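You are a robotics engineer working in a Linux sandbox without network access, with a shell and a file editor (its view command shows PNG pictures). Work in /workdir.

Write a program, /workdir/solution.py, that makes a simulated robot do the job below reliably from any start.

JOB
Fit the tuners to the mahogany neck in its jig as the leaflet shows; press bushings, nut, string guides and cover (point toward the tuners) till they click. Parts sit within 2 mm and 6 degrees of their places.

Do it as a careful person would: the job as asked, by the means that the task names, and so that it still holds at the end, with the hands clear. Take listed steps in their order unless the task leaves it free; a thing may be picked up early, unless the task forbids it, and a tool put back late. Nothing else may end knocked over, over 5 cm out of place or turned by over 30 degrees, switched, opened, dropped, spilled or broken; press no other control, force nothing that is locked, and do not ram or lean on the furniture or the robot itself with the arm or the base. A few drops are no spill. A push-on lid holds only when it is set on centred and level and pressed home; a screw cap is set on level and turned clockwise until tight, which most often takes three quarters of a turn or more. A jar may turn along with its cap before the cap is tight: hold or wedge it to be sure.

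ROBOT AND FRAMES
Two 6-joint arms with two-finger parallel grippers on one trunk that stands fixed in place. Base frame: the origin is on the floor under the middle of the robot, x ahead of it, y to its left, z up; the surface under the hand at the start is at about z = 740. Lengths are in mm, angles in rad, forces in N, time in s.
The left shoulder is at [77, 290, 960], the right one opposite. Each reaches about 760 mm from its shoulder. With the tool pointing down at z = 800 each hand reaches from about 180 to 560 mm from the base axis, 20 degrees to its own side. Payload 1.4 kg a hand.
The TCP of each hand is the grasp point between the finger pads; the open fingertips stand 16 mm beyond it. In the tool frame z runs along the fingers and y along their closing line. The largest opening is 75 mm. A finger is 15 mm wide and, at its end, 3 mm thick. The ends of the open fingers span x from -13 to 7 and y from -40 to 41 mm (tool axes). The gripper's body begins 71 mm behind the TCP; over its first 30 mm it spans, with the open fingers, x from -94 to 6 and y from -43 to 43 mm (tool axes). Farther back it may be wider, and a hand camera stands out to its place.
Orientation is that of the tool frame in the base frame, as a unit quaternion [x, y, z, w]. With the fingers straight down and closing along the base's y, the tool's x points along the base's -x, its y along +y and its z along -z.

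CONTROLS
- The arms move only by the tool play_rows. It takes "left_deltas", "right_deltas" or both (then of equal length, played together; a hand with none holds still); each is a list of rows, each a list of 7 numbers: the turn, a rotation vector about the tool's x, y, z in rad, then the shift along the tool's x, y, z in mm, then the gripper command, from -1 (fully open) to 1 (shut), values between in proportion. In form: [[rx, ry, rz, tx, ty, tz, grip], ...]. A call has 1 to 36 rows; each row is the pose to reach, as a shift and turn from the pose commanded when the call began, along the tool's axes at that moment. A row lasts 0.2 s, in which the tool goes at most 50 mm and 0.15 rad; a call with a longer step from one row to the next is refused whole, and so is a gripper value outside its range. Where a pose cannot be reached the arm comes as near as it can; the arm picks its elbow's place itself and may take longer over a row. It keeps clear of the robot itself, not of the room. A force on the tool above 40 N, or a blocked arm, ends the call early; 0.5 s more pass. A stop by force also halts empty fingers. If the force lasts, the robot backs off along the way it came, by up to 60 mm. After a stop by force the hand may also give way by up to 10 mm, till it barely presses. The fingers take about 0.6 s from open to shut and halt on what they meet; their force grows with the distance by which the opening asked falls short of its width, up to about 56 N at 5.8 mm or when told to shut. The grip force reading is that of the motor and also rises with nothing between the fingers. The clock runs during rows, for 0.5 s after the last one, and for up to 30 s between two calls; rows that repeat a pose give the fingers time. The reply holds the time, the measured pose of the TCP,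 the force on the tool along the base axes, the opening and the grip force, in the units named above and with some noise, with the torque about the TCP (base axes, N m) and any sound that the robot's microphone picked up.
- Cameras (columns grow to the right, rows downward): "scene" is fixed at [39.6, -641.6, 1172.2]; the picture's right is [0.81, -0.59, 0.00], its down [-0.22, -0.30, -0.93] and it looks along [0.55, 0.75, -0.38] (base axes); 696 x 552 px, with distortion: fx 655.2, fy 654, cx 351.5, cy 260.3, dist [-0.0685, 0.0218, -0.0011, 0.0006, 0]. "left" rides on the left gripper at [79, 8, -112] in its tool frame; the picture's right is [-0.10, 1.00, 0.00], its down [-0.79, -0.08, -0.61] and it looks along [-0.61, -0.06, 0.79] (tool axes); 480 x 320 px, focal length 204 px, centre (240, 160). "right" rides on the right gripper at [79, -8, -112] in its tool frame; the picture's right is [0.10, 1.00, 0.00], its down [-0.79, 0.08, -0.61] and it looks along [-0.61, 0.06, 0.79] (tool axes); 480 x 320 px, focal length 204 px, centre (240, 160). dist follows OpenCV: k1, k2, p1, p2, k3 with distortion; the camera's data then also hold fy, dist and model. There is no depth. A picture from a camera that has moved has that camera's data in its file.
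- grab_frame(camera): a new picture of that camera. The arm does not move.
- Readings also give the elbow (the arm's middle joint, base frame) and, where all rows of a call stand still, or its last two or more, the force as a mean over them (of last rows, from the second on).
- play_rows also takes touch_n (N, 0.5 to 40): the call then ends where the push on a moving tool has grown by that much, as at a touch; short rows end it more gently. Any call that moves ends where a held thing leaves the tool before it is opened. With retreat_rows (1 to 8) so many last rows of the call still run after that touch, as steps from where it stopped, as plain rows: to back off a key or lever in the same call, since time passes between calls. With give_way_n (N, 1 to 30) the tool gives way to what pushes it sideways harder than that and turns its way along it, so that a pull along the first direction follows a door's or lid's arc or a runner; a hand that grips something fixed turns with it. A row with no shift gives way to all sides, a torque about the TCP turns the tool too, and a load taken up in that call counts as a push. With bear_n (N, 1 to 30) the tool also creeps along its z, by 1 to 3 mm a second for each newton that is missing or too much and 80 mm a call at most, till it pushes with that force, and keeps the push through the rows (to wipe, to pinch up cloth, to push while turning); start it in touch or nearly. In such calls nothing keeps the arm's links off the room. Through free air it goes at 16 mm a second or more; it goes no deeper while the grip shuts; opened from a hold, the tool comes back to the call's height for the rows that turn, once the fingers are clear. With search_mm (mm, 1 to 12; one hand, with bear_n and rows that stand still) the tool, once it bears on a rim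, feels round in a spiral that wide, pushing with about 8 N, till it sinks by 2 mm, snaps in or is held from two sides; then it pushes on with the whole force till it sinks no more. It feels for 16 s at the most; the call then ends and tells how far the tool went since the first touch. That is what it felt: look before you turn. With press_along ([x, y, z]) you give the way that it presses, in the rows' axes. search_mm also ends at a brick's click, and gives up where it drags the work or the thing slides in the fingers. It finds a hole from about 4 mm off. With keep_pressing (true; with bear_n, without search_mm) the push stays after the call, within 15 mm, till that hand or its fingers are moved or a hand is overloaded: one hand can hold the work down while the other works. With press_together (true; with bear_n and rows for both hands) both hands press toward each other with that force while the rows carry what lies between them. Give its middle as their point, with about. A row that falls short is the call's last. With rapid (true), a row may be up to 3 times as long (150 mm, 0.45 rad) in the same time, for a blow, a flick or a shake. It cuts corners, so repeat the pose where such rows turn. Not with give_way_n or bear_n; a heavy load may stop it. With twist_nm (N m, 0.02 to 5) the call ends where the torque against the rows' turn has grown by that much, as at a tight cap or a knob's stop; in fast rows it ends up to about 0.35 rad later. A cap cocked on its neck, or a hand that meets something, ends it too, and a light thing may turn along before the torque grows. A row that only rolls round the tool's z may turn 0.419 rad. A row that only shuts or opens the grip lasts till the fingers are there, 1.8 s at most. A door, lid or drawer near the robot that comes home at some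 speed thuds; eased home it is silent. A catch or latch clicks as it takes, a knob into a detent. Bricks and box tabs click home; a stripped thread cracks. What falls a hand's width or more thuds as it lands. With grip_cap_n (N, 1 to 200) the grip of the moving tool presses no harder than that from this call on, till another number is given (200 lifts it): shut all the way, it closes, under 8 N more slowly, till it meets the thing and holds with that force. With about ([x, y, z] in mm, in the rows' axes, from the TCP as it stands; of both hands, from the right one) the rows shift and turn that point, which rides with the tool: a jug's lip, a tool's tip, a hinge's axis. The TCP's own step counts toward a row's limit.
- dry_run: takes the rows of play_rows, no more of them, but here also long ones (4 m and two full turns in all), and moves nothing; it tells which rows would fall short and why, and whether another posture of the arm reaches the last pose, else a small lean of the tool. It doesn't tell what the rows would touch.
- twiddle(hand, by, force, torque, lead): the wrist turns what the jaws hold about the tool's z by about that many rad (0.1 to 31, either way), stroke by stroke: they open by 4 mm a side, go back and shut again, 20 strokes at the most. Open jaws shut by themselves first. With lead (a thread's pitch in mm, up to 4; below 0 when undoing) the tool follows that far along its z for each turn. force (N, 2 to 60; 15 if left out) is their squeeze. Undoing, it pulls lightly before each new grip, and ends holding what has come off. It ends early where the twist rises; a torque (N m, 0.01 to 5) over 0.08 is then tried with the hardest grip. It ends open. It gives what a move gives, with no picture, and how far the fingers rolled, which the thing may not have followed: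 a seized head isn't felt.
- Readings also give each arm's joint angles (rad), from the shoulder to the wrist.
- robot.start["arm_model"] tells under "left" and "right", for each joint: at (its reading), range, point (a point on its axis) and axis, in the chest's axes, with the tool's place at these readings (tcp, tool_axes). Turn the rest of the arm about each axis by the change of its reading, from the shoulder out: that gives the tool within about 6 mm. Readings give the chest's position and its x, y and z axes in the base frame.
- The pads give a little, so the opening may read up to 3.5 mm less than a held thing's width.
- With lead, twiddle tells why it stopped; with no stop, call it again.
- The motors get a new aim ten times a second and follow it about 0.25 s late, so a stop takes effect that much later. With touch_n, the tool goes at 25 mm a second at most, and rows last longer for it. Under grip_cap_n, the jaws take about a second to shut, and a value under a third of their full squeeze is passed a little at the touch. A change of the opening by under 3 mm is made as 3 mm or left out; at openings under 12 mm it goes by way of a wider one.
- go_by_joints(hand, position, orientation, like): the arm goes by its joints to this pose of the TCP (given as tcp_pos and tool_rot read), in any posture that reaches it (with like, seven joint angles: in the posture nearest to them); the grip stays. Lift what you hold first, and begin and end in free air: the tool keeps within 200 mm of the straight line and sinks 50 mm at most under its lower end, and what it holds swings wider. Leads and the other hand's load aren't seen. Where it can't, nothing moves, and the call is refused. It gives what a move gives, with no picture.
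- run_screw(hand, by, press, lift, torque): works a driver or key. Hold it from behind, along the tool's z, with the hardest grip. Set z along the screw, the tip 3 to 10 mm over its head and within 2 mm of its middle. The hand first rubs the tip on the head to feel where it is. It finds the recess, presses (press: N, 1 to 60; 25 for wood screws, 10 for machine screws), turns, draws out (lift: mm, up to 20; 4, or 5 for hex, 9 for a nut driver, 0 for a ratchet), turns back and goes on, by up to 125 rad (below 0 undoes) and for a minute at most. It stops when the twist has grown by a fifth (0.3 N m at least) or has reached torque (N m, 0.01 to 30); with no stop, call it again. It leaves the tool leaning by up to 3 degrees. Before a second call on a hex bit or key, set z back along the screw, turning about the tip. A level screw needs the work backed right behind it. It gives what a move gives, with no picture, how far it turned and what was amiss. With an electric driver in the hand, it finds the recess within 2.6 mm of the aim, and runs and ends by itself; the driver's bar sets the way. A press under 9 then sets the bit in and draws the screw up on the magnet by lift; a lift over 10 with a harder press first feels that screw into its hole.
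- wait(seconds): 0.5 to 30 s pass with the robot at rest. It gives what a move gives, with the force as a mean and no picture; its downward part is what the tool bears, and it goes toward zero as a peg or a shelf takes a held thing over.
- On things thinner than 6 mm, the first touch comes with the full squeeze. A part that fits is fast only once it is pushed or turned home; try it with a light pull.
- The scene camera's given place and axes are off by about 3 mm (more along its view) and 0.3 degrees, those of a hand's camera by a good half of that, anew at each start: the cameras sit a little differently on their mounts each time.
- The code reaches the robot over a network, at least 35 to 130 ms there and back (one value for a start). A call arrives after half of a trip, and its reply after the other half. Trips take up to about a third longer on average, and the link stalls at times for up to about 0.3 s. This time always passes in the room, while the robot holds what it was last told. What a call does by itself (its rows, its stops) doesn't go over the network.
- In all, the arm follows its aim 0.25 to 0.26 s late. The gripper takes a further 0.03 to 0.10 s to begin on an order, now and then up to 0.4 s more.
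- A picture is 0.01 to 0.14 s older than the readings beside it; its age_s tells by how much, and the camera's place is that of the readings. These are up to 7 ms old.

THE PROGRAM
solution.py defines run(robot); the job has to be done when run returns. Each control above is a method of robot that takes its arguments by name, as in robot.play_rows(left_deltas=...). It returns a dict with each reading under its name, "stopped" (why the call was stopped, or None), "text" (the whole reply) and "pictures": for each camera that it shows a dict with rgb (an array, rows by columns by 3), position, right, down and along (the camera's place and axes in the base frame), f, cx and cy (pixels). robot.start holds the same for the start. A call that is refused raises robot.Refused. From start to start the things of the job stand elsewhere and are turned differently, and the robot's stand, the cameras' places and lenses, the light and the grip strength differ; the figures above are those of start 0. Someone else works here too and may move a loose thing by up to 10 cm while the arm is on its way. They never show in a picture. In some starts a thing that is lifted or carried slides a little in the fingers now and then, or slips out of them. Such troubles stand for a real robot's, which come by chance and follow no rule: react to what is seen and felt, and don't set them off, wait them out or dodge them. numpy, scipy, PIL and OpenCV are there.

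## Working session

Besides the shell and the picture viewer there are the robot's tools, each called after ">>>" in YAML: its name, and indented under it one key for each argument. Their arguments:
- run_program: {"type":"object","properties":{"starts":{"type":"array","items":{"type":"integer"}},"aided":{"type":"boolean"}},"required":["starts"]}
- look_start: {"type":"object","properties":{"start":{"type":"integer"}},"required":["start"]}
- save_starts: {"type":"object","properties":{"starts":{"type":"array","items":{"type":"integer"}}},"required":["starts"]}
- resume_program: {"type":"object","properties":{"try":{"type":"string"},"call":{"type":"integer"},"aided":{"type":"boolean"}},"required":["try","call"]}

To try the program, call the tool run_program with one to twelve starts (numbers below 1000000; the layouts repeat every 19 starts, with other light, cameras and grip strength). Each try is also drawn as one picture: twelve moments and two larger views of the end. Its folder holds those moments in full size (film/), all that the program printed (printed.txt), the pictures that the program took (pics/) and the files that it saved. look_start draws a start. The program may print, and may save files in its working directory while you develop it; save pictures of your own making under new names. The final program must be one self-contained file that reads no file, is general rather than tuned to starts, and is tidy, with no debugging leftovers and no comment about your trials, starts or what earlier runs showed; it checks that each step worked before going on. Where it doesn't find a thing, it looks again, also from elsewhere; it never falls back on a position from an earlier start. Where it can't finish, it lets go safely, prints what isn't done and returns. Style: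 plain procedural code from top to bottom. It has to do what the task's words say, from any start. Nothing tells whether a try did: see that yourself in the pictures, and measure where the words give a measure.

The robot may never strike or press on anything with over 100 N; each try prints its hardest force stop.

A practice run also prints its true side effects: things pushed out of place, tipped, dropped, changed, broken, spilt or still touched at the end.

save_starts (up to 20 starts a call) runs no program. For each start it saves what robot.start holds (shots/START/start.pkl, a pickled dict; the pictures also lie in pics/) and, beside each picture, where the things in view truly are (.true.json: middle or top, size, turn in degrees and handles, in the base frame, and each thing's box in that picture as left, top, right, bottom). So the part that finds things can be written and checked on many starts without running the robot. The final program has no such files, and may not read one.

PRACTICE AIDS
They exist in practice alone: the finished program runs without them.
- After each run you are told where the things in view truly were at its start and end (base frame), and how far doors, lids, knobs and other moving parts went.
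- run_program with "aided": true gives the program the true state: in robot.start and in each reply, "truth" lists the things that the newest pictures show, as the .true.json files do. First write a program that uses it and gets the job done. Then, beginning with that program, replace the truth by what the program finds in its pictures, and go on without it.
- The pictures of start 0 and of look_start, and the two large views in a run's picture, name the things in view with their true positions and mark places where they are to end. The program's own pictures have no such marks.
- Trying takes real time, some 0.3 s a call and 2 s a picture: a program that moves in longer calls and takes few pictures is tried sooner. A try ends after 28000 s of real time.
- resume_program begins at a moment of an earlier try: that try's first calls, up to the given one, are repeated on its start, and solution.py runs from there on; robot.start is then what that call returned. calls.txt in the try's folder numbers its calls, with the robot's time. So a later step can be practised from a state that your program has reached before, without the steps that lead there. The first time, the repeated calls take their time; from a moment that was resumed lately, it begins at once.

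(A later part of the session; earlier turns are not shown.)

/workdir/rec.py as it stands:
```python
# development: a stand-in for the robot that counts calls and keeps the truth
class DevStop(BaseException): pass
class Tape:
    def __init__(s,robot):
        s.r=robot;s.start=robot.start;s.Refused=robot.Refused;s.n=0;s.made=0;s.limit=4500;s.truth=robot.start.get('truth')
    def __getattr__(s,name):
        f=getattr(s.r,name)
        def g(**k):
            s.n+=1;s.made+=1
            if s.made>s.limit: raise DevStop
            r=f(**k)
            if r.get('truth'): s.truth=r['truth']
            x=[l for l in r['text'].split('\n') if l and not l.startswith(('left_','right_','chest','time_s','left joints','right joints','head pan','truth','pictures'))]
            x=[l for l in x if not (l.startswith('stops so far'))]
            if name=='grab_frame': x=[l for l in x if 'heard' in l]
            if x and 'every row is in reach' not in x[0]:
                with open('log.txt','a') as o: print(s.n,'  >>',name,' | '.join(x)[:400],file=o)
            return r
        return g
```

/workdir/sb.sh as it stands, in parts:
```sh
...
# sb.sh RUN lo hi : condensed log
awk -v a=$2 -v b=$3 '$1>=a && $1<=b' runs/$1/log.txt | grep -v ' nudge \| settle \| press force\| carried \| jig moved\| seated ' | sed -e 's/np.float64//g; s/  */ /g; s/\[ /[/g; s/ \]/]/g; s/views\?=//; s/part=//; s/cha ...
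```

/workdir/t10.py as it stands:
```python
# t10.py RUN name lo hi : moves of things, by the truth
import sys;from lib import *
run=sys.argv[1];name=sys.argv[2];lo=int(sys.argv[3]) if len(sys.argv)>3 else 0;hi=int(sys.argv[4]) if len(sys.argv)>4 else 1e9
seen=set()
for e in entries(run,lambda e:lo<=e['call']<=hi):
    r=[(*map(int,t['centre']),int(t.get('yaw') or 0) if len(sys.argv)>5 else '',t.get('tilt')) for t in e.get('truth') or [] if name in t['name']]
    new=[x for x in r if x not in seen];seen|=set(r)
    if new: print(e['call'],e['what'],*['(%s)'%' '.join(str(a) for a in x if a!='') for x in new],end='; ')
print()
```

>>> run_program:
  starts: [139,136,106,103,118,108,59,109,111]
  aided: true

```text
start 139: the program ran to its end; ended at 3270 s after 2637 calls; force stops 0; side effects: none; picture: runs/080_start139/film.png
truly, at the start (base frame, mm): mahogany neck middle [637.0, 225.0, 777.0], turned -88.0 degrees; bass side tuner middle [367.0, -136.0, 767.0], turned -55.0 degrees; bass side tuner middle [428.0, -150.0, 767.0], turned -5.0 degrees; bass side tuner middle [655.0, -163.0, 758.0], turned 1.0 degrees; treble side tuner middle [420.0, -268.0, 767.0], turned -87.0 degrees; treble side tuner middle [494.0, -230.0, 767.0], turned 107.0 degrees; treble side tuner middle [577.0, -268.0, 767.0], turned -101.0 degrees; tuner bushing middle [362.0, 175.0, 753.0], turned -90.0 degrees; tuner bushing middle [362.0, 127.0, 753.0], turned -90.0 degrees; tuner bushing middle [392.0, 245.0, 746.0], turned 68.0 degrees; tuner bushing middle [330.0, 45.0, 746.0], turned 157.0 degrees; tuner bushing middle [352.0, 96.0, 753.0], turned 174.0 degrees; tuner bushing middle [380.0, 42.0, 753.0], turned -178.0 degrees; bone nut middle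 [326.0, 418.0, 745.0], turned 178.0 degrees; truss rod cover middle [396.0, 319.0, 749.0], turned -7.0 degrees; string guide middle [397.0, 157.0, 744.0], turned -73.0 degrees
truly, at the end (base frame, mm): mahogany neck middle [492.0, 221.0, 783.0], turned -90.0 degrees; fittings board middle [362.0, 171.0, 748.0], turned -90.0 degrees; neck jig middle [492.0, 222.0, 755.0], turned -90.0 degrees; tuner board middle [480.0, -196.0, 744.0], turned -91.0 degrees
finding the things: the nest wasn't found
finding the things: the nest wasn't found
finding the things: the nest wasn't found
finding the things: the nest wasn't found
finding the things: the nest wasn't found
bushing 1: the bushing isn't in the fingers as it should be
bushing 1: the bushing isn't in the fingers as it should be
bushing 1: the bushing isn't to be seen where it should be in the fingers
bushing 2: the bushing isn't to be seen where it should be in the fingers
bushing 3: the bushing has slid in the fingers
bushing 3: the bushing has slid in the fingers
bushing 4: the bushing isn't to be seen where it should be in the fingers
bushing 4: the bushing isn't in the fingers as it should be
bushing 4: the bushing isn't where it was
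bushing 6: the bushing isn't to be seen where it should be in the fingers
All parts are fitted.
2637 1750s

start 136: the program ran to its end; ended at 2547 s after 1927 calls; force stops 0; side effects: none; picture: runs/080_start136/film.png
truly, at the start (base frame, mm): mahogany neck middle [564.0, 230.0, 777.0], turned -92.0 degrees; bass side tuner middle [321.0, -118.0, 761.0], turned 115.0 degrees; bass side tuner middle [505.0, -292.0, 767.0], turned -173.0 degrees; bass side tuner middle [578.0, -176.0, 768.0], turned 123.0 degrees; treble side tuner middle [386.0, -302.0, 762.0], turned -169.0 degrees; treble side tuner middle [445.0, -244.0, 767.0], turned 90.0 degrees; treble side tuner middle [580.0, -239.0, 767.0], turned 118.0 degrees; tuner bushing middle [328.0, -53.0, 753.0], turned -88.0 degrees; tuner bushing middle [264.0, 269.0, 744.0], turned 118.0 degrees; tuner bushing middle [332.0, 79.0, 753.0], turned -94.0 degrees; tuner bushing middle [279.0, 186.0, 744.0], turned -88.0 degrees; tuner bushing middle [342.0, -13.0, 746.0], turned 180.0 degrees; tuner bushing middle [278.0, 77.0, 744.0], turned -38.0 degrees; bone nut middle [305.0, 326.0, 751.0], turned -147.0 degrees; truss rod cover middle [305.0, 366.0, 754.0], turned -85.0 degrees; string guide middle [320.0, 409.0, 753.0], turned -165.0 degrees
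truly, at the end (base frame, mm): mahogany neck middle [443.0, 221.0, 783.0], turned -90.0 degrees; bass side tuner middle [478.0, -59.0, 777.0], turned -90.0 degrees; bass side tuner middle [478.0, 21.0, 777.0], turned -90.0 degrees; bass side tuner middle [478.0, -19.0, 777.0], turned -89.0 degrees; treble side tuner middle [407.0, -59.0, 777.0], turned 91.0 degrees; treble side tuner middle [407.0, -19.0, 777.0], turned 91.0 degrees; tuner bushing middle [464.0, -56.0, 783.0], turned 60.0 degrees; tuner bushing middle [464.0, 24.0, 783.0], turned -148.0 degrees; tuner bushing middle [422.0, -56.0, 783.0], turned 77.0 degrees; tuner bushing middle [422.0, -16.0, 783.0], turned 118.0 degrees; tuner bushing middle [422.0, 24.0, 783.0], turned 138.0 degrees; tuner bushing middle [464.0, -16.0, 783.0], turned -135.0 degrees; bone nut middle [443.0, 87.0, 795.0], turned -91.0 degrees; truss rod cover middle [443.0, 57.0, 783.0], turned -91.0 degrees; string guide middle [462.0, 54.0, 786.0], turned 105.0 degrees; string guide middle [424.0, 54.0, 786.0], turned 153.0 degrees
bushing 5: the bushing isn't in the fingers as it should be
bushing 5: the bushing has slid in the fingers
bushing 6: the bushing has slid in the fingers
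string guide 1: the guide isn't where it was
string guide 1: the guide has slid in the fingers
string guide 2: the guide has slid in the fingers
string guide 2: the guide has slid in the fingers
string guide 2: the guide has slid in the fingers
All parts are fitted.
1927 1434s

start 106: the program ran to its end; ended at 3015 s after 2427 calls; force stops 0; side effects: none; picture: runs/080_start106/film.png
truly, at the start (base frame, mm): mahogany neck middle [663.0, 280.0, 777.0], turned -91.0 degrees; bass side tuner middle [455.0, -77.0, 768.0], turned -142.0 degrees; bass side tuner middle [690.0, -73.0, 762.0], turned 129.0 degrees; treble side tuner middle [394.0, -169.0, 762.0], turned 158.0 degrees; treble side tuner middle [602.0, -187.0, 767.0], turned 72.0 degrees; treble side tuner middle [495.0, -251.0, 762.0], turned -173.0 degrees; tuner bushing middle [443.0, 77.0, 747.0], turned 66.0 degrees; tuner bushing middle [413.0, 179.0, 753.0], turned -90.0 degrees; tuner bushing middle [431.0, -17.0, 753.0], turned -40.0 degrees; tuner bushing middle [421.0, 298.0, 753.0], turned 178.0 degrees; tuner bushing middle [379.0, -5.0, 744.0], turned 31.0 degrees; tuner bushing middle [380.0, 63.0, 744.0], turned -142.0 degrees; bone nut middle [463.0, 392.0, 742.0], turned 126.0 degrees; truss rod cover middle [396.0, 352.0, 754.0], turned 79.0 degrees; string guide middle [451.0, 226.0, 748.0], turned -22.0 degrees; string guide middle [392.0, 307.0, 753.0], turned 127.0 degrees
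truly, at the end (base frame, mm): mahogany neck middle [543.0, 271.0, 783.0], turned -90.0 degrees; bass side tuner middle [579.0, 70.0, 777.0], turned -90.0 degrees; treble side tuner middle [507.0, -10.0, 777.0], turned 90.0 degrees; treble side tuner middle [507.0, 30.0, 777.0], turned 90.0 degrees; treble side tuner middle [507.0, 70.0, 777.0], turned 90.0 degrees; tuner bushing middle [522.0, 34.0, 783.0], turned -102.0 degrees; tuner bushing middle [522.0, 74.0, 783.0], turned -46.0 degrees; bone nut middle [543.0, 137.0, 795.0], turned 90.0 degrees; truss rod cover middle [543.0, 107.0, 783.0], turned -90.0 degrees; string guide middle [524.0, 104.0, 786.0], turned -148.0 degrees; string guide middle [562.0, 104.0, 786.0], turned 138.0 degrees; fittings board middle [411.0, 222.0, 748.0], turned -91.0 degrees; neck jig middle [542.0, 272.0, 755.0], turned -90.0 degrees
the neck: the neck isn't in the fingers as it should be
bushing 1: the bushing has slid in the fingers
bushing 1: the bushing doesn't sit in its place
bushing 4: the bushing has slid in the fingers
string guide 1: the guide has slid in the fingers
string guide 1: the guide has slid in the fingers
string guide 2: the guide has slid in the fingers
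string guide 2: the guide has slid in the fingers
string guide 2: the guide has slid in the fingers
string guide 2: the guide has slid in the fingers
All parts are fitted.
2427 1661s

start 103: the program ran to its end; ended at 2958 s after 2611 calls; force stops 0; side effects: none; picture: runs/080_start103/film.png
truly, at the start (base frame, mm): mahogany neck middle [520.0, 231.0, 777.0], turned -91.0 degrees; bass side tuner middle [242.0, -202.0, 762.0], turned 14.0 degrees; bass side tuner middle [330.0, -279.0, 767.0], turned -101.0 degrees; bass side tuner middle [550.0, -129.0, 758.0], turned -74.0 degrees; treble side tuner middle [323.0, -180.0, 767.0], turned 8.0 degrees; treble side tuner middle [408.0, -267.0, 767.0], turned 46.0 degrees; treble side tuner middle [519.0, -284.0, 767.0], turned -175.0 degrees; tuner bushing middle [273.0, 174.0, 753.0], turned 101.0 degrees; tuner bushing middle [278.0, -17.0, 753.0], turned 31.0 degrees; tuner bushing middle [268.0, 140.0, 753.0], turned -176.0 degrees; tuner bushing middle [238.0, 100.0, 753.0], turned -116.0 degrees; tuner bushing middle [253.0, -92.0, 746.0], turned 68.0 degrees; tuner bushing middle [238.0, 243.0, 753.0], turned -8.0 degrees; bone nut middle [235.0, 412.0, 751.0], turned 159.0 degrees; truss rod cover middle [287.0, 221.0, 751.0], turned 172.0 degrees; string guide middle [258.0, 275.0, 758.0], turned -90.0 degrees
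truly, at the end (base frame, mm): mahogany neck middle [581.0, 230.0, 769.0], turned -93.0 degrees; bass side tuner middle [478.0, 21.0, 762.0], turned -150.0 degrees; bass side tuner middle [433.0, -19.0, 777.0], turned -90.0 degrees; bass side tuner middle [477.0, -46.0, 758.0], turned -84.0 degrees; treble side tuner middle [366.0, -59.0, 785.0], turned 90.0 degrees; treble side tuner middle [363.0, -19.0, 777.0], turned 90.0 degrees; treble side tuner middle [362.0, 21.0, 777.0], turned 90.0 degrees; tuner bushing middle [273.0, 174.0, 753.0], turned 101.0 degrees; tuner bushing middle [278.0, -17.0, 753.0], turned 31.0 degrees; tuner bushing middle [268.0, 140.0, 753.0], turned -176.0 degrees; tuner bushing middle [238.0, 100.0, 753.0], turned -116.0 degrees; tuner bushing middle [252.0, -92.0, 746.0], turned 68.0 degrees; tuner bushing middle [238.0, 243.0, 753.0], turned -8.0 degrees; bone nut middle [235.0, 412.0, 751.0], turned 159.0 degrees; truss rod cover middle [287.0, 221.0, 751.0], turned 173.0 degrees; string guide middle [258.0, 275.0, 758.0], turned -90.0 degrees
a tuner: the far tuner isn't in the fingers as it should be
a tuner: the far tuner isn't in the fingers as it should be
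a tuner: the far tuner isn't in the fingers as it should be
a tuner: the far tuner isn't where it was put
the neck: the neck doesn't lie true
the neck: the neck won't go down over the posts
the neck: the neck isn't to be found
the neck: the neck isn't to be found
the neck: the neck isn't to be found
the neck: the neck isn't to be found
the neck: the neck isn't to be found
the neck: the neck isn't to be found
the neck: the neck isn't to be found
the neck: the neck isn't to be found
the neck: the neck isn't to be found
the neck: the neck isn't to be found
the neck: the neck isn't to be found
the neck: the neck isn't to be found
Not done: the neck, bushing 1, bushing 2, bushing 3, bushing 4, bushing 5, bushing 6, the nut, the cover, string guide 1, string guide 2, the last check of the neck
2611 1662s

start 118: the program ran to its end; ended at 2045 s after 1592 calls; force stops 0; side effects: none; picture: runs/080_start118/film.png
truly, at the start (base frame, mm): mahogany neck middle [518.0, 201.0, 777.0], turned -90.0 degrees; bass side tuner middle [261.0, -185.0, 767.0], turned 167.0 degrees; bass side tuner middle [395.0, -168.0, 767.0], turned -90.0 degrees; bass side tuner middle [550.0, -160.0, 761.0], turned -28.0 degrees; treble side tuner middle [261.0, -253.0, 767.0], turned 96.0 degrees; treble side tuner middle [375.0, -264.0, 767.0], turned 123.0 degrees; treble side tuner middle [477.0, -247.0, 767.0], turned -152.0 degrees; tuner bushing middle [253.0, 60.0, 753.0], turned -34.0 degrees; tuner bushing middle [277.0, 152.0, 753.0], turned -5.0 degrees; tuner bushing middle [298.0, -15.0, 744.0], turned -144.0 degrees; tuner bushing middle [296.0, 78.0, 744.0], turned 52.0 degrees; tuner bushing middle [297.0, 17.0, 744.0], turned -128.0 degrees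; tuner bushing middle [286.0, -99.0, 744.0], turned 4.0 degrees; bone nut middle [279.0, 410.0, 751.0], turned 0.0 degrees; truss rod cover middle [231.0, 302.0, 754.0], turned -44.0 degrees; string guide middle [206.0, 207.0, 744.0], turned -19.0 degrees
truly, at the end (base frame, mm): mahogany neck middle [393.0, 221.0, 783.0], turned -90.0 degrees; bass side tuner middle [428.0, 20.0, 777.0], turned -90.0 degrees; bass side tuner middle [428.0, -60.0, 777.0], turned -90.0 degrees; bass side tuner middle [428.0, -20.0, 777.0], turned -90.0 degrees; treble side tuner middle [357.0, 20.0, 777.0], turned 90.0 degrees; treble side tuner middle [357.0, -59.0, 777.0], turned 89.0 degrees; treble side tuner middle [357.0, -19.0, 777.0], turned 89.0 degrees; tuner bushing middle [414.0, 23.0, 783.0], turned 129.0 degrees; tuner bushing middle [372.0, 23.0, 783.0], turned 83.0 degrees; tuner bushing middle [414.0, -57.0, 783.0], turned -9.0 degrees; tuner bushing middle [372.0, -17.0, 783.0], turned 36.0 degrees; tuner bushing middle [414.0, -17.0, 783.0], turned -135.0 degrees; tuner bushing middle [372.0, -57.0, 783.0], turned 89.0 degrees; bone nut middle [393.0, 87.0, 795.0], turned 90.0 degrees; truss rod cover middle [393.0, 56.0, 783.0], turned -90.0 degrees; string guide middle [374.0, 53.0, 786.0], turned -148.0 degrees
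the cover: the left hand didn't get to its place
string guide 1: the guide has slid in the fingers
All parts are fitted.
1592 1199s

start 108: the program ran to its end; ended at 2228 s after 1783 calls; force stops 0; side effects: none; picture: runs/080_start108/film.png
truly, at the start (base frame, mm): mahogany neck middle [652.0, 197.0, 777.0], turned -90.0 degrees; bass side tuner middle [416.0, -144.0, 767.0], turned -177.0 degrees; bass side tuner middle [518.0, -119.0, 763.0], turned -105.0 degrees; bass side tuner middle [714.0, -213.0, 758.0], turned -129.0 degrees; treble side tuner middle [418.0, -244.0, 767.0], turned -4.0 degrees; treble side tuner middle [475.0, -265.0, 767.0], turned 119.0 degrees; treble side tuner middle [589.0, -299.0, 760.0], turned -122.0 degrees; tuner bushing middle [414.0, 40.0, 753.0], turned -144.0 degrees; tuner bushing middle [410.0, 159.0, 753.0], turned 79.0 degrees; tuner bushing middle [442.0, -56.0, 746.0], turned -7.0 degrees; tuner bushing middle [376.0, 234.0, 744.0], turned 63.0 degrees; tuner bushing middle [382.0, -34.0, 746.0], turned -33.0 degrees; tuner bushing middle [448.0, 162.0, 744.0], turned -123.0 degrees; bone nut middle [412.0, 405.0, 754.0], turned -90.0 degrees; truss rod cover middle [412.0, 339.0, 754.0], turned -90.0 degrees; string guide middle [466.0, 223.0, 744.0], turned 170.0 degrees
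truly, at the end (base frame, mm): mahogany neck middle [543.0, 221.0, 783.0], turned -90.0 degrees; bass side tuner middle [578.0, -19.0, 777.0], turned -90.0 degrees; bass side tuner middle [578.0, -59.0, 777.0], turned -90.0 degrees; bass side tuner middle [578.0, 21.0, 777.0], turned -90.0 degrees; treble side tuner middle [507.0, -19.0, 777.0], turned 90.0 degrees; treble side tuner middle [507.0, -59.0, 777.0], turned 90.0 degrees; treble side tuner middle [507.0, 21.0, 777.0], turned 90.0 degrees; tuner bushing middle [564.0, -56.0, 783.0], turned -178.0 degrees; tuner bushing middle [522.0, -16.0, 783.0], turned 150.0 degrees; tuner bushing middle [522.0, 24.0, 783.0], turned -41.0 degrees; tuner bushing middle [564.0, 24.0, 783.0], turned 15.0 degrees; tuner bushing middle [522.0, -56.0, 783.0], turned 179.0 degrees; tuner bushing middle [564.0, -16.0, 783.0], turned -169.0 degrees; bone nut middle [543.0, 88.0, 795.0], turned -90.0 degrees; truss rod cover middle [543.0, 57.0, 783.0], turned -90.0 degrees; string guide middle [524.0, 54.0, 786.0], turned 35.0 degrees
the neck: the neck doesn't lie true
bushing 3: the bushing isn't to be seen where it should be in the fingers
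bushing 6: the bushing has slid in the fingers
All parts are fitted.
1783 1336s

start 59: the program ran to its end; ended at 6986 s after 4500 calls; force stops 0; side effects: none; picture: runs/080_start59/film.png
truly, at the start (base frame, mm): mahogany neck middle [483.0, 54.0, 777.0], turned -89.0 degrees; bass side tuner middle [189.0, -406.0, 761.0], turned 96.0 degrees; bass side tuner middle [268.0, -287.0, 767.0], turned -23.0 degrees; bass side tuner middle [509.0, -311.0, 758.0], turned -26.0 degrees; treble side tuner middle [252.0, -386.0, 767.0], turned -178.0 degrees; treble side tuner middle [345.0, -394.0, 767.0], turned 90.0 degrees; treble side tuner middle [463.0, -431.0, 767.0], turned -159.0 degrees; tuner bushing middle [246.0, 16.0, 744.0], turned -74.0 degrees; tuner bushing middle [247.0, -118.0, 744.0], turned 151.0 degrees; tuner bushing middle [229.0, 106.0, 753.0], turned 141.0 degrees; tuner bushing middle [182.0, -117.0, 746.0], turned 107.0 degrees; tuner bushing middle [212.0, -167.0, 753.0], turned -90.0 degrees; tuner bushing middle [179.0, -181.0, 744.0], turned -90.0 degrees; bone nut middle [214.0, 244.0, 751.0], turned 86.0 degrees; string guide middle [243.0, 180.0, 744.0], turned 127.0 degrees; string guide middle [244.0, 64.0, 744.0], turned -90.0 degrees
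truly, at the end (base frame, mm): mahogany neck middle [483.0, 54.0, 777.0], turned -89.0 degrees; bass side tuner middle [378.0, -169.0, 777.0], turned -90.0 degrees; bass side tuner middle [377.0, -210.0, 777.0], turned -90.0 degrees; bass side tuner middle [558.0, -261.0, 758.0], turned -24.0 degrees; treble side tuner middle [252.0, -386.0, 767.0], turned -178.0 degrees; treble side tuner middle [345.0, -394.0, 767.0], turned 90.0 degrees; treble side tuner middle [463.0, -431.0, 767.0], turned -159.0 degrees; tuner bushing middle [246.0, 16.0, 744.0], turned -74.0 degrees; tuner bushing middle [247.0, -118.0, 744.0], turned 151.0 degrees; tuner bushing middle [229.0, 106.0, 753.0], turned 141.0 degrees; tuner bushing middle [182.0, -117.0, 746.0], turned 107.0 degrees; tuner bushing middle [212.0, -167.0, 753.0], turned -90.0 degrees; tuner bushing middle [179.0, -181.0, 744.0], turned -90.0 degrees; bone nut middle [214.0, 244.0, 751.0], turned 86.0 degrees; string guide middle [243.0, 180.0, 744.0], turned 127.0 degrees; string guide middle [244.0, 64.0, 744.0], turned -90.0 degrees
a tuner: the far tuner isn't where it was
a tuner: no loose far tuner is in sight
a tuner: no loose far tuner is in sight
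a tuner: no loose far tuner is in sight
a tuner: no loose far tuner is in sight
a tuner: no loose far tuner is in sight
a tuner: no loose far tuner is in sight
a tuner: no loose far tuner is in sight
STOP DevStop()
4501 4397s

start 109: the program ran to its end; ended at 2579 s after 2051 calls; force stops 0; side effects: none; picture: runs/080_start109/film.png
truly, at the start (base frame, mm): mahogany neck middle [685.0, 227.0, 777.0], turned -88.0 degrees; bass side tuner middle [421.0, -139.0, 767.0], turned 98.0 degrees; bass side tuner middle [548.0, -166.0, 767.0], turned -95.0 degrees; bass side tuner middle [603.0, -153.0, 767.0], turned -8.0 degrees; treble side tuner middle [410.0, -220.0, 769.0], turned -72.0 degrees; treble side tuner middle [501.0, -233.0, 767.0], turned -65.0 degrees; treble side tuner middle [591.0, -287.0, 769.0], turned -12.0 degrees; tuner bushing middle [376.0, 195.0, 744.0], turned -12.0 degrees; tuner bushing middle [447.0, 52.0, 744.0], turned 114.0 degrees; tuner bushing middle [390.0, 118.0, 753.0], turned -1.0 degrees; tuner bushing middle [412.0, 31.0, 753.0], turned -90.0 degrees; tuner bushing middle [399.0, -53.0, 753.0], turned -85.0 degrees; tuner bushing middle [446.0, -26.0, 744.0], turned 76.0 degrees; bone nut middle [384.0, 378.0, 750.0], turned -180.0 degrees; truss rod cover middle [430.0, 368.0, 754.0], turned -81.0 degrees; string guide middle [423.0, 131.0, 753.0], turned 151.0 degrees
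truly, at the end (base frame, mm): mahogany neck middle [543.0, 220.0, 783.0], turned -90.0 degrees; bass side tuner middle [579.0, 20.0, 777.0], turned -90.0 degrees; bass side tuner middle [579.0, -60.0, 777.0], turned -90.0 degrees; bass side tuner middle [579.0, -20.0, 777.0], turned -90.0 degrees; treble side tuner middle [507.0, -20.0, 777.0], turned 90.0 degrees; treble side tuner middle [507.0, -60.0, 777.0], turned 90.0 degrees; treble side tuner middle [507.0, 20.0, 777.0], turned 90.0 degrees; tuner bushing middle [564.0, 23.0, 783.0], turned -42.0 degrees; tuner bushing middle [564.0, -17.0, 783.0], turned 135.0 degrees; tuner bushing middle [522.0, 23.0, 783.0], turned -30.0 degrees; tuner bushing middle [522.0, -17.0, 783.0], turned 75.0 degrees; tuner bushing middle [522.0, -57.0, 783.0], turned -7.0 degrees; tuner bushing middle [564.0, -57.0, 783.0], turned 99.0 degrees; bone nut middle [543.0, 87.0, 795.0], turned -90.0 degrees; truss rod cover middle [543.0, 56.0, 783.0], turned -90.0 degrees; string guide middle [524.0, 53.0, 786.0], turned -151.0 degrees
bushing 5: the bushing isn't to be seen where it should be in the fingers
the cover: the cover won't go into its place
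All parts are fitted.
2051 1605s

start 111: the program ran to its end; ended at 3034 s after 2302 calls; force stops 0; side effects: none; picture: runs/080_start111/film.png
truly, at the start (base frame, mm): mahogany neck middle [679.0, 182.0, 777.0], turned -93.0 degrees; bass side tuner middle [411.0, -188.0, 767.0], turned 64.0 degrees; bass side tuner middle [569.0, -350.0, 762.0], turned -172.0 degrees; bass side tuner middle [681.0, -189.0, 764.0], turned 85.0 degrees; treble side tuner middle [464.0, -252.0, 767.0], turned -172.0 degrees; treble side tuner middle [575.0, -276.0, 767.0], turned 33.0 degrees; treble side tuner middle [470.0, -322.0, 767.0], turned 147.0 degrees; tuner bushing middle [404.0, 154.0, 753.0], turned -156.0 degrees; tuner bushing middle [402.0, -94.0, 753.0], turned 113.0 degrees; tuner bushing middle [390.0, -132.0, 753.0], turned 45.0 degrees; tuner bushing middle [447.0, 127.0, 744.0], turned 81.0 degrees; tuner bushing middle [442.0, -26.0, 747.0], turned -114.0 degrees; tuner bushing middle [444.0, -74.0, 744.0], turned -151.0 degrees; bone nut middle [412.0, 340.0, 751.0], turned -64.0 degrees; truss rod cover middle [366.0, 291.0, 745.0], turned -89.0 degrees; string guide middle [453.0, 265.0, 744.0], turned 141.0 degrees
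truly, at the end (base frame, mm): mahogany neck middle [542.0, 170.0, 783.0], turned -90.0 degrees; tuner board middle [544.0, -251.0, 744.0], turned -92.0 degrees; fittings board middle [414.0, 121.0, 748.0], turned -91.0 degrees
the neck: the neck doesn't lie true
bushing 3: the bushing doesn't sit in its place
bushing 6: the bushing has slid in the fingers
bushing 6: the bushing has slid in the fingers
the nut: the nut isn't in the fingers as it should be
the nut: the nut has slid in the fingers
the nut: the nut won't go into its slot
All parts are fitted.
2302 1839s
```

```bash
cd /workdir; sed -n '1,40p;118,185p' src/f_survey.py; grep -n 'setback' runs/080_start59/log.txt | head -3 | cut -c1-120
```

```text
# ---------------------------------------------------------------- getting to know the bench

def view_of(hand, target, distance, **options):
    tool, cost = viewpoint(hand, np.array(target, float), distance, **options)
    if np.isinf(cost):
        raise Setback(f"the {hand} camera can't get there")
    travel(hand, tool, np.inf)
    return look(hand)


def nest_sides_found(view):
    """How many of the nest's sides lie in the picture just where they should."""
    marks = outline_marks("jig", "nest", rectangle(*SLABS["nest"][1:]), 4)
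    error, found = match_marks(view, view.camera, marks[:, :3], marks[:, 3:6], marks, np.full(len(marks), 3.0))
    return sum(np.mean((found & (abs(error) < 2))[marks[:, 3:6] @ way > 0.9]) > 0.35 for way in (X, Y, -X, -Y))


def find_nest(hand, first):
    """Looks for the nest, centres the camera on it and ties the arm to the bench."""
    for guess in ((0, 0), (0, 0), (-100, -100), (-100, 100), (100, 100), (100, -100)):
        target = np.r_[guess, 762.0]
        for _ in range(4):
            travel(hand, viewpoint(hand, target, 290, steepness=15 * DEG)[0], np.inf)
            view = snap(hand)
            middle = nest_in(view)
            if middle is None or length(middle[:2] - target[:2]) < 35:
                break
            target[:2] = middle[:2]
        if middle is None:
            continue
        if first:
            S.origin = S.origin + middle
            view.camera = shifted(view.camera, -middle)
        saved = S.state.copy(), S.spread.copy(), dict(S.body)
        if nest_sides_found(anchor(view)) == 4 and view.matches > max(100 - 20 * S.setbacks, 50):
            return view
        S.state, S.spread, S.body = saved
    raise Setback("the nest wasn't found")

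def overview(targets, distance, widest=9.0):
    """Pictures of these places on the bench, each by the hand that gets there most easily."""
    costs = [{hand: viewpoint(hand, np.r_[target, 750.0], distance)[1] + 0.004 * length(target + S.origin[:2] - [200, 300 * SIDE[hand]])
              for hand in HANDS} for target in targets]
    views = []
    for hand in sorted(HANDS, key=lambda each: each != S.active):
        for target, cost in zip(targets, costs):
            tool = viewpoint(hand, np.r_[target, 750.0], distance)[0]
            if hand == min(cost, key=cost.get) and cost[hand] < np.inf and can_reach(hand, [tool]):
                travel(hand, tool, np.inf)
                views.append(look(hand, widest))
    return views


def views_behind(views, area, count):
    """These views, and up to so many more of the places in an area that they leave hidden."""
    map_obstacles()
    spots = np.array([(x, y, 0.0) for x in np.arange(*area[0], 4) for y in np.arange(*area[1], 4)])
    spots[:, 2], fresh = ground_at(spots) + 6, views
    for _ in range(count):
        for view in fresh:
            pixels, depth = project(view.camera, spots)
            line = spots + np.multiply.outer(np.arange(2, 60, 3), unit(view.camera[:3, 3] - spots))
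            spots = spots[(depth > 300) | (sample(view.mask, pixels, cv2.INTER_NEAREST) > 0) | np.any(ground_at(line) > line[..., 2], 0)]
        if len(spots) < 6:
            break
        company = np.array([np.sum(length(spots - spot) < 30) for spot in spots])
        spot = spots[np.argmax(np.minimum(company, 30) - length(spots[:, :2] - np.mean(area, 1)) / 12)]
        spots, fresh = spots[length(spots - spot) > 20], close_views(spot, 35, 1)
        views = views + fresh
    return views


def recount(views, area):
    """Strikes off the loose parts that have left an area, and adds those that are new in it."""
    map_ground()
    for part in [part for part in S.parts if not part.fitted and not part.lodged]:
        showing = views_on(views, middle_of(part))
        if showing and lies_within(part, area):
            seen = refit(part.kind, showing, part.frame, np.diag([0.01, 0.01, 0.02, 1, 1, 0.1]))
            if seen.colour < 0.1:
                S.parts.remove(part)
    found = find_parts(views, area, [part for part in S.parts if not is_doubtful(part)])
    S.parts = [part for part in S.parts if not (is_doubtful(part) and any(overlap(each, part) for each in found))] + found
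    note("recount", views=views, found=found)


def search_round(spot):
    """Looks round the place where a part went missing."""
    x, y = np.clip(spot[:2], [-90, -280], [110, 480])
    corners = [(x + i * 55, y + j * 55) for i, j in ((-1, -1), (1, -1), (1, 1), (-1, 1))]
    area = (max(x - 140, TABLE_FRONT), min(x + 140, 215)), (max(y - 140, -400), min(y + 140, 620))
    recount(views_behind(overview(np.array(corners), 210), ((x - 70, x + 70), (y - 70, y + 70)), 2), area)


def search_bench():
    """Lists the loose parts anew, from other places each time."""
    S.searches += 1
    targets = np.array(SURVEY["right"] + SURVEY["left"] + [(0, 0), (0, 160), (0, 320)]) + 45 * np.sin(S.searches * np.array([2.1, 1.3]))
    views = views_behind(overview(targets, 190), ((-170, 170), (-280, 480)), 4 + 2 * S.searches)
    S.parts = [part for part in S.parts if part.fitted or part.lodged]
    recount(views, ((TABLE_FRONT, 215), (-400, 620)))
60:150 setback trouble=the far tuner isn't where it was
136:449 setback trouble=no loose far tuner is in sight
175:1125 setback trouble=no loose far tuner is in sight
```

```bash
cd /workdir && n=$(grep -m1 ' neckgrip ' runs/080_start103/log.txt | cut -d' ' -f1); echo $n; awk -v a=$n '$1>=a && $1<=a+420' runs/080_start103/log.txt | grep -v ' nudge \| settle \| jig ' | sed -e 's/np.float64//g; s/  */ /g; s/views=//; s/\[ /[/g; s/ \]/]/g; s/neck=.*truth_=//' | cut -c1-150 | head -70
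```

```text
1111
1111 neck m273/160,m209/123,m258/233,m172/167 off=[125.8 10.6 -6.],[128.3 10.6 -5.6],[131.1 10.5 -5.2] [([520.0, 231.0, 777.0], 0, [764.0, 791.0])]
1111 neckgrip choice=[90. 5. 4. 0.] cost=0.12
1118 shut miss=[0.2 0. -0.1 -0.5 0.3 -0.1]
1120 carried m121/58 off=[126. 10.3 -5.9],[128.4 10.3 -5.6],[131.2 10.3 -5.3] roll=-0.03
1122 carried m126/61 off=[125.8 9.4 -5.5],[128.2 9.4 -5.1],[131. 9.4 -4.6] roll=0.80
1124 carried m144/57 off=[121.8 10.5 23.2],[125.5 10.4 23.4],[129.6 10.4 23.6] roll=2.26
1126 carried m162/56 off=[107.7 7.9 47.],[107.2 7.8 48.3],[106.7 7.8 49.7] roll=0.24
1128 carried m145/54 off=[-0.6 -0.6 42.9],[-0.6 -0.6 43.3],[-0.6 -0.6 43.7] roll=1.00
1132 carried m140/49,m329/147 off=[-1.9 -0.9 43.7],[-1.3 -0.9 43.9],[-0.5 -0.9 44.2] roll=0.52
1135 carried m130/45,m343/163 off=[1.2 -1.2 33.7],[1.7 -1.2 33.3],[2.3 -1.2 32.9] roll=-0.10
1138 carried m125/45,m339/158 off=[-0.3 -0.4 31.],[-0.1 -0.4 30.5],[0.1 -0.4 29.9] roll=0.02
1141 carried m126/37,m329/143 off=[0. -0. 20.1],[-0. -0. 20.1],[-0.1 -0. 20.1] roll=0.63
1144 carried m129/37,m289/115 off=[-0.1 -0. 11.2],[-0.4 -0. 11.1],[-0.7 -0. 11.] roll=1.02
1147 carried m123/33,m297/129 off=[-1.4 -1. 7.6],[-1.6 -1. 5.7],[-1.9 -1. 3.6] roll=0.95
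1150 carried m127/41,m281/106 off=[-1.3 -0.8 5.4],[-1.5 -0.8 3.6],[-1.6 -0.8 1.6] roll=0.87
1153 carried m121/36,m284/111 off=[-1.2 -0.6 5.],[-1.5 -0.6 3.7],[-1.9 -0.6 2.3] roll=0.96
1156 carried m116/28,m280/103 off=[-1.4 -0.8 5.4],[-1.6 -0.8 3.8],[-1.9 -0.8 1.9] roll=1.01
1159 carried m123/35,m284/108 off=[-1.7 -1. 6.1],[-1.8 -1. 4.],[-1.8 -1. 1.6] roll=1.02
1162 carried m114/28,m279/103 off=[-2. -1.1 6.6],[-1.9 -1.1 4.1],[-1.9 -1.1 1.2] roll=1.21
1165 carried m113/27,m291/109 off=[-2. -1.1 7.1],[-2. -1.1 4.3],[-2.1 -1.1 1.1] roll=0.68
1168 carried m114/27,m286/103 off=[-1.9 -1.1 7.1],[-2.1 -1.1 4.4],[-2.3 -1.1 1.4] roll=0.73
1171 carried m105/18,m286/103 off=[-2.4 -1.5 8.1],[-2.4 -1.5 4.4],[-2.4 -1.5 0.1] roll=0.91
1174 carried m104/17,m280/100 off=[-2.3 -1.5 7.9],[-2.7 -1.5 4.4],[-3.2 -1.6 0.6] roll=0.75
1177 carried m103/16,m265/84 off=[-2.2 -1.4 7.7],[-3.1 -1.4 4.4],[-4.1 -1.4 0.6] roll=0.74
1180 carried m103/17,m262/83 off=[-2.1 -1.3 7.4],[-3.3 -1.3 4.3],[-4.7 -1.3 0.8] roll=0.66
1183 carried m110/23,m252/73 off=[-2.3 -1.5 7.9],[-3.7 -1.5 4.1],[-5.2 -1.6 -0.3] roll=0.67
1186 carried m109/22,m249/68 off=[-2.2 -1.4 7.6],[-4. -1.4 4.2],[-6.1 -1.5 0.3] roll=0.34
1189 carried m113/25,m242/65 off=[-2.2 -1.4 7.8],[-4.3 -1.5 4.2],[-6.7 -1.5 0.1] roll=0.14
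1192 carried m112/24,m235/52 off=[-2.5 -1.6 7.8],[-4.7 -1.7 4.2],[-7.2 -1.7 0.] roll=0.08
1195 carried m97/16,m249/60 off=[-2.8 -2.1 7.9],[-0.9 -2.2 4.1],[1.4 -2.2 -0.3] roll=-0.79
1198 carried m93/17,m233/50 off=[-2.7 -2.6 8.],[0.2 -2.6 4.2],[3.4 -2.7 -0.2] roll=-0.85
1201 carried m102/24,m229/48 off=[-2.7 -2.4 7.8],[-0.1 -2.5 4.],[2.9 -2.5 -0.3] roll=-0.64
1204 carried m101/22,m235/53 off=[-3. -1.9 7.1],[-0.3 -1.9 3.9],[2.8 -2. 0.2] roll=-0.29
1207 carried m99/20,m231/49 off=[-3. -2.1 7.2],[-0.7 -2.1 4.],[1.8 -2.2 0.2] roll=0.08
1210 carried m100/22,m237/51 off=[-2.8 -1.7 6.5],[-0.9 -1.7 3.9],[1.2 -1.7 0.9] roll=-0.15
1213 carried m103/22,m235/47 off=[-2.6 -1.4 6.2],[-1.2 -1.4 3.9],[0.4 -1.4 1.4] roll=-0.29
1216 carried m102/22,m238/52 off=[-2.3 -1. 6.1],[-1.2 -1. 4.2],[0. -1.1 2.2] roll=-0.19
1219 carried m100/21,m232/46 off=[-2.6 -1.4 6.5],[-1.6 -1.4 4.4],[-0.4 -1.4 1.9] roll=0.01
1222 carried m103/21,m224/39 off=[-2.6 -1.2 6.4],[-2. -1.2 4.3],[-1.2 -1.2 1.9] roll=-0.02
1225 carried m103/19,m233/47 off=[-2.3 -1.4 6.],[-1.9 -1.4 4.1],[-1.4 -1.4 1.9] roll=0.57
1228 carried m97/15,m236/45 off=[-2.2 -1.4 5.8],[-2. -1.4 4.],[-1.8 -1.4 2.] roll=0.68
1231 carried m96/15,m238/46 off=[-2.2 -1.4 5.6],[-2.2 -1.4 3.9],[-2.2 -1.4 2.1] roll=0.75
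1234 carried m99/16,m240/45 off=[-2.2 -1.3 5.2],[-2.5 -1.3 3.7],[-2.9 -1.3 2.1] roll=0.82
1260 neck m309/74,m142/19,m201/121,m118/84 off=[0.6 -0.1 0.6],[3.3 -0.2 0.8],[6.4 -0.2 0.9] [([400.0, 221.0, 784.0], 0, [770.0, 797.0])]
1287 findneck m183/58,m128/16,m162/104,m352/161,m192/121,m119/112,m260/93,m365/27 [([400.0, 221.0, 784.0], 0, [770.0, 797.0])]
1307 neck m386/142,m150/26,m261/187,m132/106 off=[-0.1 -0.3 0.5],[7.8 -0.4 0.9],[16.7 -0.6 1.4] [([400.0, 221.0, 784.0], 0, [770.0, 797.0])]
1307 setback trouble=the neck doesn't lie true
1340 neck m370/130,m150/32,m257/182,m141/113 off=[-0.1 -0.3 0.4],[7.7 -0.4 0.8],[16.5 -0.5 1.2] [([400.0, 221.0, 784.0], 0, [770.0, 797.0])]
1340 neckgrip choice=[-90. 5. 0. 0.] cost=0.00
1346 shut miss=[0.1 0.2 0.1 0.1 -1.5 1.1]
1348 carried m125/38 off=[0.5 -0.2 -0.3],[8.3 -0.3 1.1],[17.2 -0.4 2.7] roll=-0.08
1350 carried m127/40 off=[-0.4 -0.5 -0.4],[7.8 -0.7 0.9],[17.2 -0.8 2.4] roll=0.88
1354 carried m121/33,m328/121 off=[-0.6 -0.9 1.5],[7.3 -1. 0.8],[16.4 -1.1 0.1] roll=1.32
1357 carried m103/23,m314/124 off=[-0.7 -0.8 1.5],[0.6 -0.8 0.7],[2.2 -0.8 -0.1] roll=1.70
1360 carried m96/20,m313/119 off=[-1.2 -0.5 4.1],[-2. -0.5 1.9],[-2.9 -0.5 -0.7] roll=0.73
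1363 carried m92/15,m300/109 off=[-1.4 -1.3 3.3],[-1.6 -1.3 2.7],[-1.8 -1.3 2.] roll=0.71
1366 carried m92/14,m300/109 off=[-1. -1. 4.2],[-2.7 -1. 3.5],[-4.5 -1. 2.7] roll=0.30
1369 carried m94/15,m291/101 off=[-0.6 -0.9 3.4],[-2.3 -0.9 3.9],[-4.2 -0.9 4.4] roll=0.01
1372 carried m92/16,m288/99 off=[-0.2 -1.2 3.6],[-0.7 -1.2 3.5],[-1.3 -1.2 3.2] roll=-0.46
1375 carried m90/13,m283/90 off=[-0.5 -1.4 4.],[-0.9 -1.4 3.5],[-1.5 -1.4 3.] roll=-0.47
1378 carried m85/9,m279/86 off=[-1.2 -1.2 4.9],[-0.4 -1.2 3.4],[0.6 -1.2 1.7] roll=-0.50
1381 carried m90/12,m281/85 off=[-1.2 -1.1 4.8],[-0.9 -1.1 3.3],[-0.6 -1.1 1.5] roll=-0.23
1384 carried m87/11,m265/73 off=[-1.4 -1.2 5.2],[-1.4 -1.2 2.9],[-1.4 -1.2 0.2] roll=-0.15
1387 carried m87/11,m265/72 off=[-1.6 -1.3 5.6],[-1.9 -1.3 2.6],[-2.2 -1.3 -0.8] roll=-0.03
1390 carried m86/10,m261/66 off=[-2. -1.5 5.9],[-2.6 -1.5 2.2],[-3.3 -1.5 -2.] roll=0.11
1393 carried m83/9,m252/60 off=[-1.9 -1. 5.5],[-2.2 -1.1 2.3],[-2.5 -1.1 -1.4] roll=0.01
1396 carried m87/12,m249/57 off=[-1.6 -1.1 5.2],[-1.2 -1.1 2.3],[-0.8 -1.1 -1.] roll=-0.46
1399 carried m86/11,m249/55 off=[-2.1 -1.1 5.9],[-1.7 -1.2 2.5],[-1.1 -1.2 -1.4] roll=-0.32
1402 carried m84/10,m247/53 off=[-2.1 -1.2 5.8],[-1.4 -1.2 3.1],[-0.6 -1.2 0.1] roll=-0.61
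1405 carried m86/12,m237/47 off=[-2.3 -1.3 6.1],[-1.6 -1.4 3.2],[-0.7 -1.4 -0.1] roll=-0.64
```

```bash
cd /workdir && sed -i 's/4500/3400/' rec.py && cat show.py | head -30; python show.py 080_start103 carried 1144 1162; python t10.py 080_start103 mahog 1100 2700
```

```text
from lib import *
import os
sel=sys.argv[2].split(',');lo,hi=(int(a) for a in sys.argv[3:5]) if len(sys.argv)>4 else (0,1e9);ims=[]
full=os.environ.get('FULL');sz=int(os.environ.get('SZ',220))
for e in entries(sys.argv[1],lambda e:(e['what'] in sel or str(e['call']) in sel or sel==['all']) and lo<=e['call']<=hi):
    for v in e.get('views',[e['view']] if 'view' in e else []):
        P=e.get('found') or ([e['part']] if e.get('part') is not None else [])
        if full or not P: im=bgr(v.rgb,.8)
        else: im=overlay(v,[] if os.environ.get('RAW') else P,mid(P[0]),S.shapes[P[0].kind].radius*(.75 if 'tuner' in P[0].kind else 1)+int(os.environ.get('PAD',8)),sz)
        ims.append(text(im,'%d %s'%(e['call'],e['what'])))
mont(ims,3 if max(i.shape[1] for i in ims)>400 else min(len(ims),1400//sz),'v/a.png')
1111 neck (520 231 777 0); 1124 carried (518 232 805 1); 1126 carried (500 230 830 1); 1128 carried (392 222 826 1); 1132 carried (392 221 826 1); 1135 carried (395 221 815 2); 1138 carried (393 222 812 2); 1141 carried (393 222 801 2); 1144 carried (393 223 792 2); 1147 carried (392 222 787 2); 1150 carried (392 222 785 2); 1156 carried (392 222 785 3); 1165 carried (392 222 785 4); 1195 carried (397 221 786 5); 1198 carried (398 221 786 5); 1201 carried (398 221 786 4); 1204 carried (399 221 786 4); 1216 carried (399 221 786 3); 1222 carried (399 221 785 3); 1225 carried (399 221 785 2); 1234 carried (400 221 785 2); 1260 neck (400 221 784 0); 1357 carried (394 221 784 0); 1360 carried (391 222 785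 1); 1363 carried (392 221 786 1); 1366 carried (391 221 786 2); 1369 carried (392 221 786 2); 1372 carried (394 221 786 2); 1375 carried (394 221 786 3); 1378 carried (395 222 785 3); 1396 carried (396 222 785 4); 1402 carried (397 222 786 4); 1405 carried (397 221 786 4); 1408 carried (397 221 787 5); 1423 carried (398 222 786 4); 1426 carried (399 222 785 3); 1429 carried (401 222 786 4); 1432 carried (401 223 786 3); 1435 carried (402 223 786 3); 1438 carried (403 223 786 3); 1441 carried (406 224 786 3); 1447 carried (407 224 786 3); 1450 carried (410 223 787 3); 1462 carried (410 223 787 2); 1468 carried (411 223 787 2); 1471 carried (412 223 787 2); 1474 carried (412 223 788 2); 1480 carried (413 223 788 2); 1483 carried (413 223 787 2); 1489 carried (414 223 788 2); 1492 carried (414 222 788 3); 1495 carried (415 222 788 2); 1498 carried (416 222 790 2); 1501 carried (417 221 790 1); 1510 carried (417 221 790 2); 1513 carried (416 221 790 1); 1519 carried (415 221 790 1); 1531 carried (415 221 790 2); 1540 carried (424 217 808 5); 1543 carried (429 216 815 7); 1546 carried (425 218 815 7); 1549 carried (421 220 814 7); 1552 carried (424 219 811 8); 1555 carried (424 219 813 7); 1561 carried (423 219 813 7); 1564 carried (423 219 815 7); 1570 carried (424 219 815 7); 1573 carried (425 218 814 8); 1579 carried (425 218 813 8); 1585 carried (425 218 812 9); 1588 carried (424 218 812 9); 1591 carried (424 218 811 9); 1600 carried (424 218 811 10); 1603 carried (424 217 811 10); 1609 carried (431 217 813 13); 1622 setback (431 217 814 13); 1625 carried (429 218 815 13); 1627 carried (443 217 837 14); 1629 carried (564 244 843 19); 1631 carried (570 236 807 17); 1633 carried (571 234 801 17); 1635 carried (570 234 800 17); 1651 jig (581 230 769 34); 
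```

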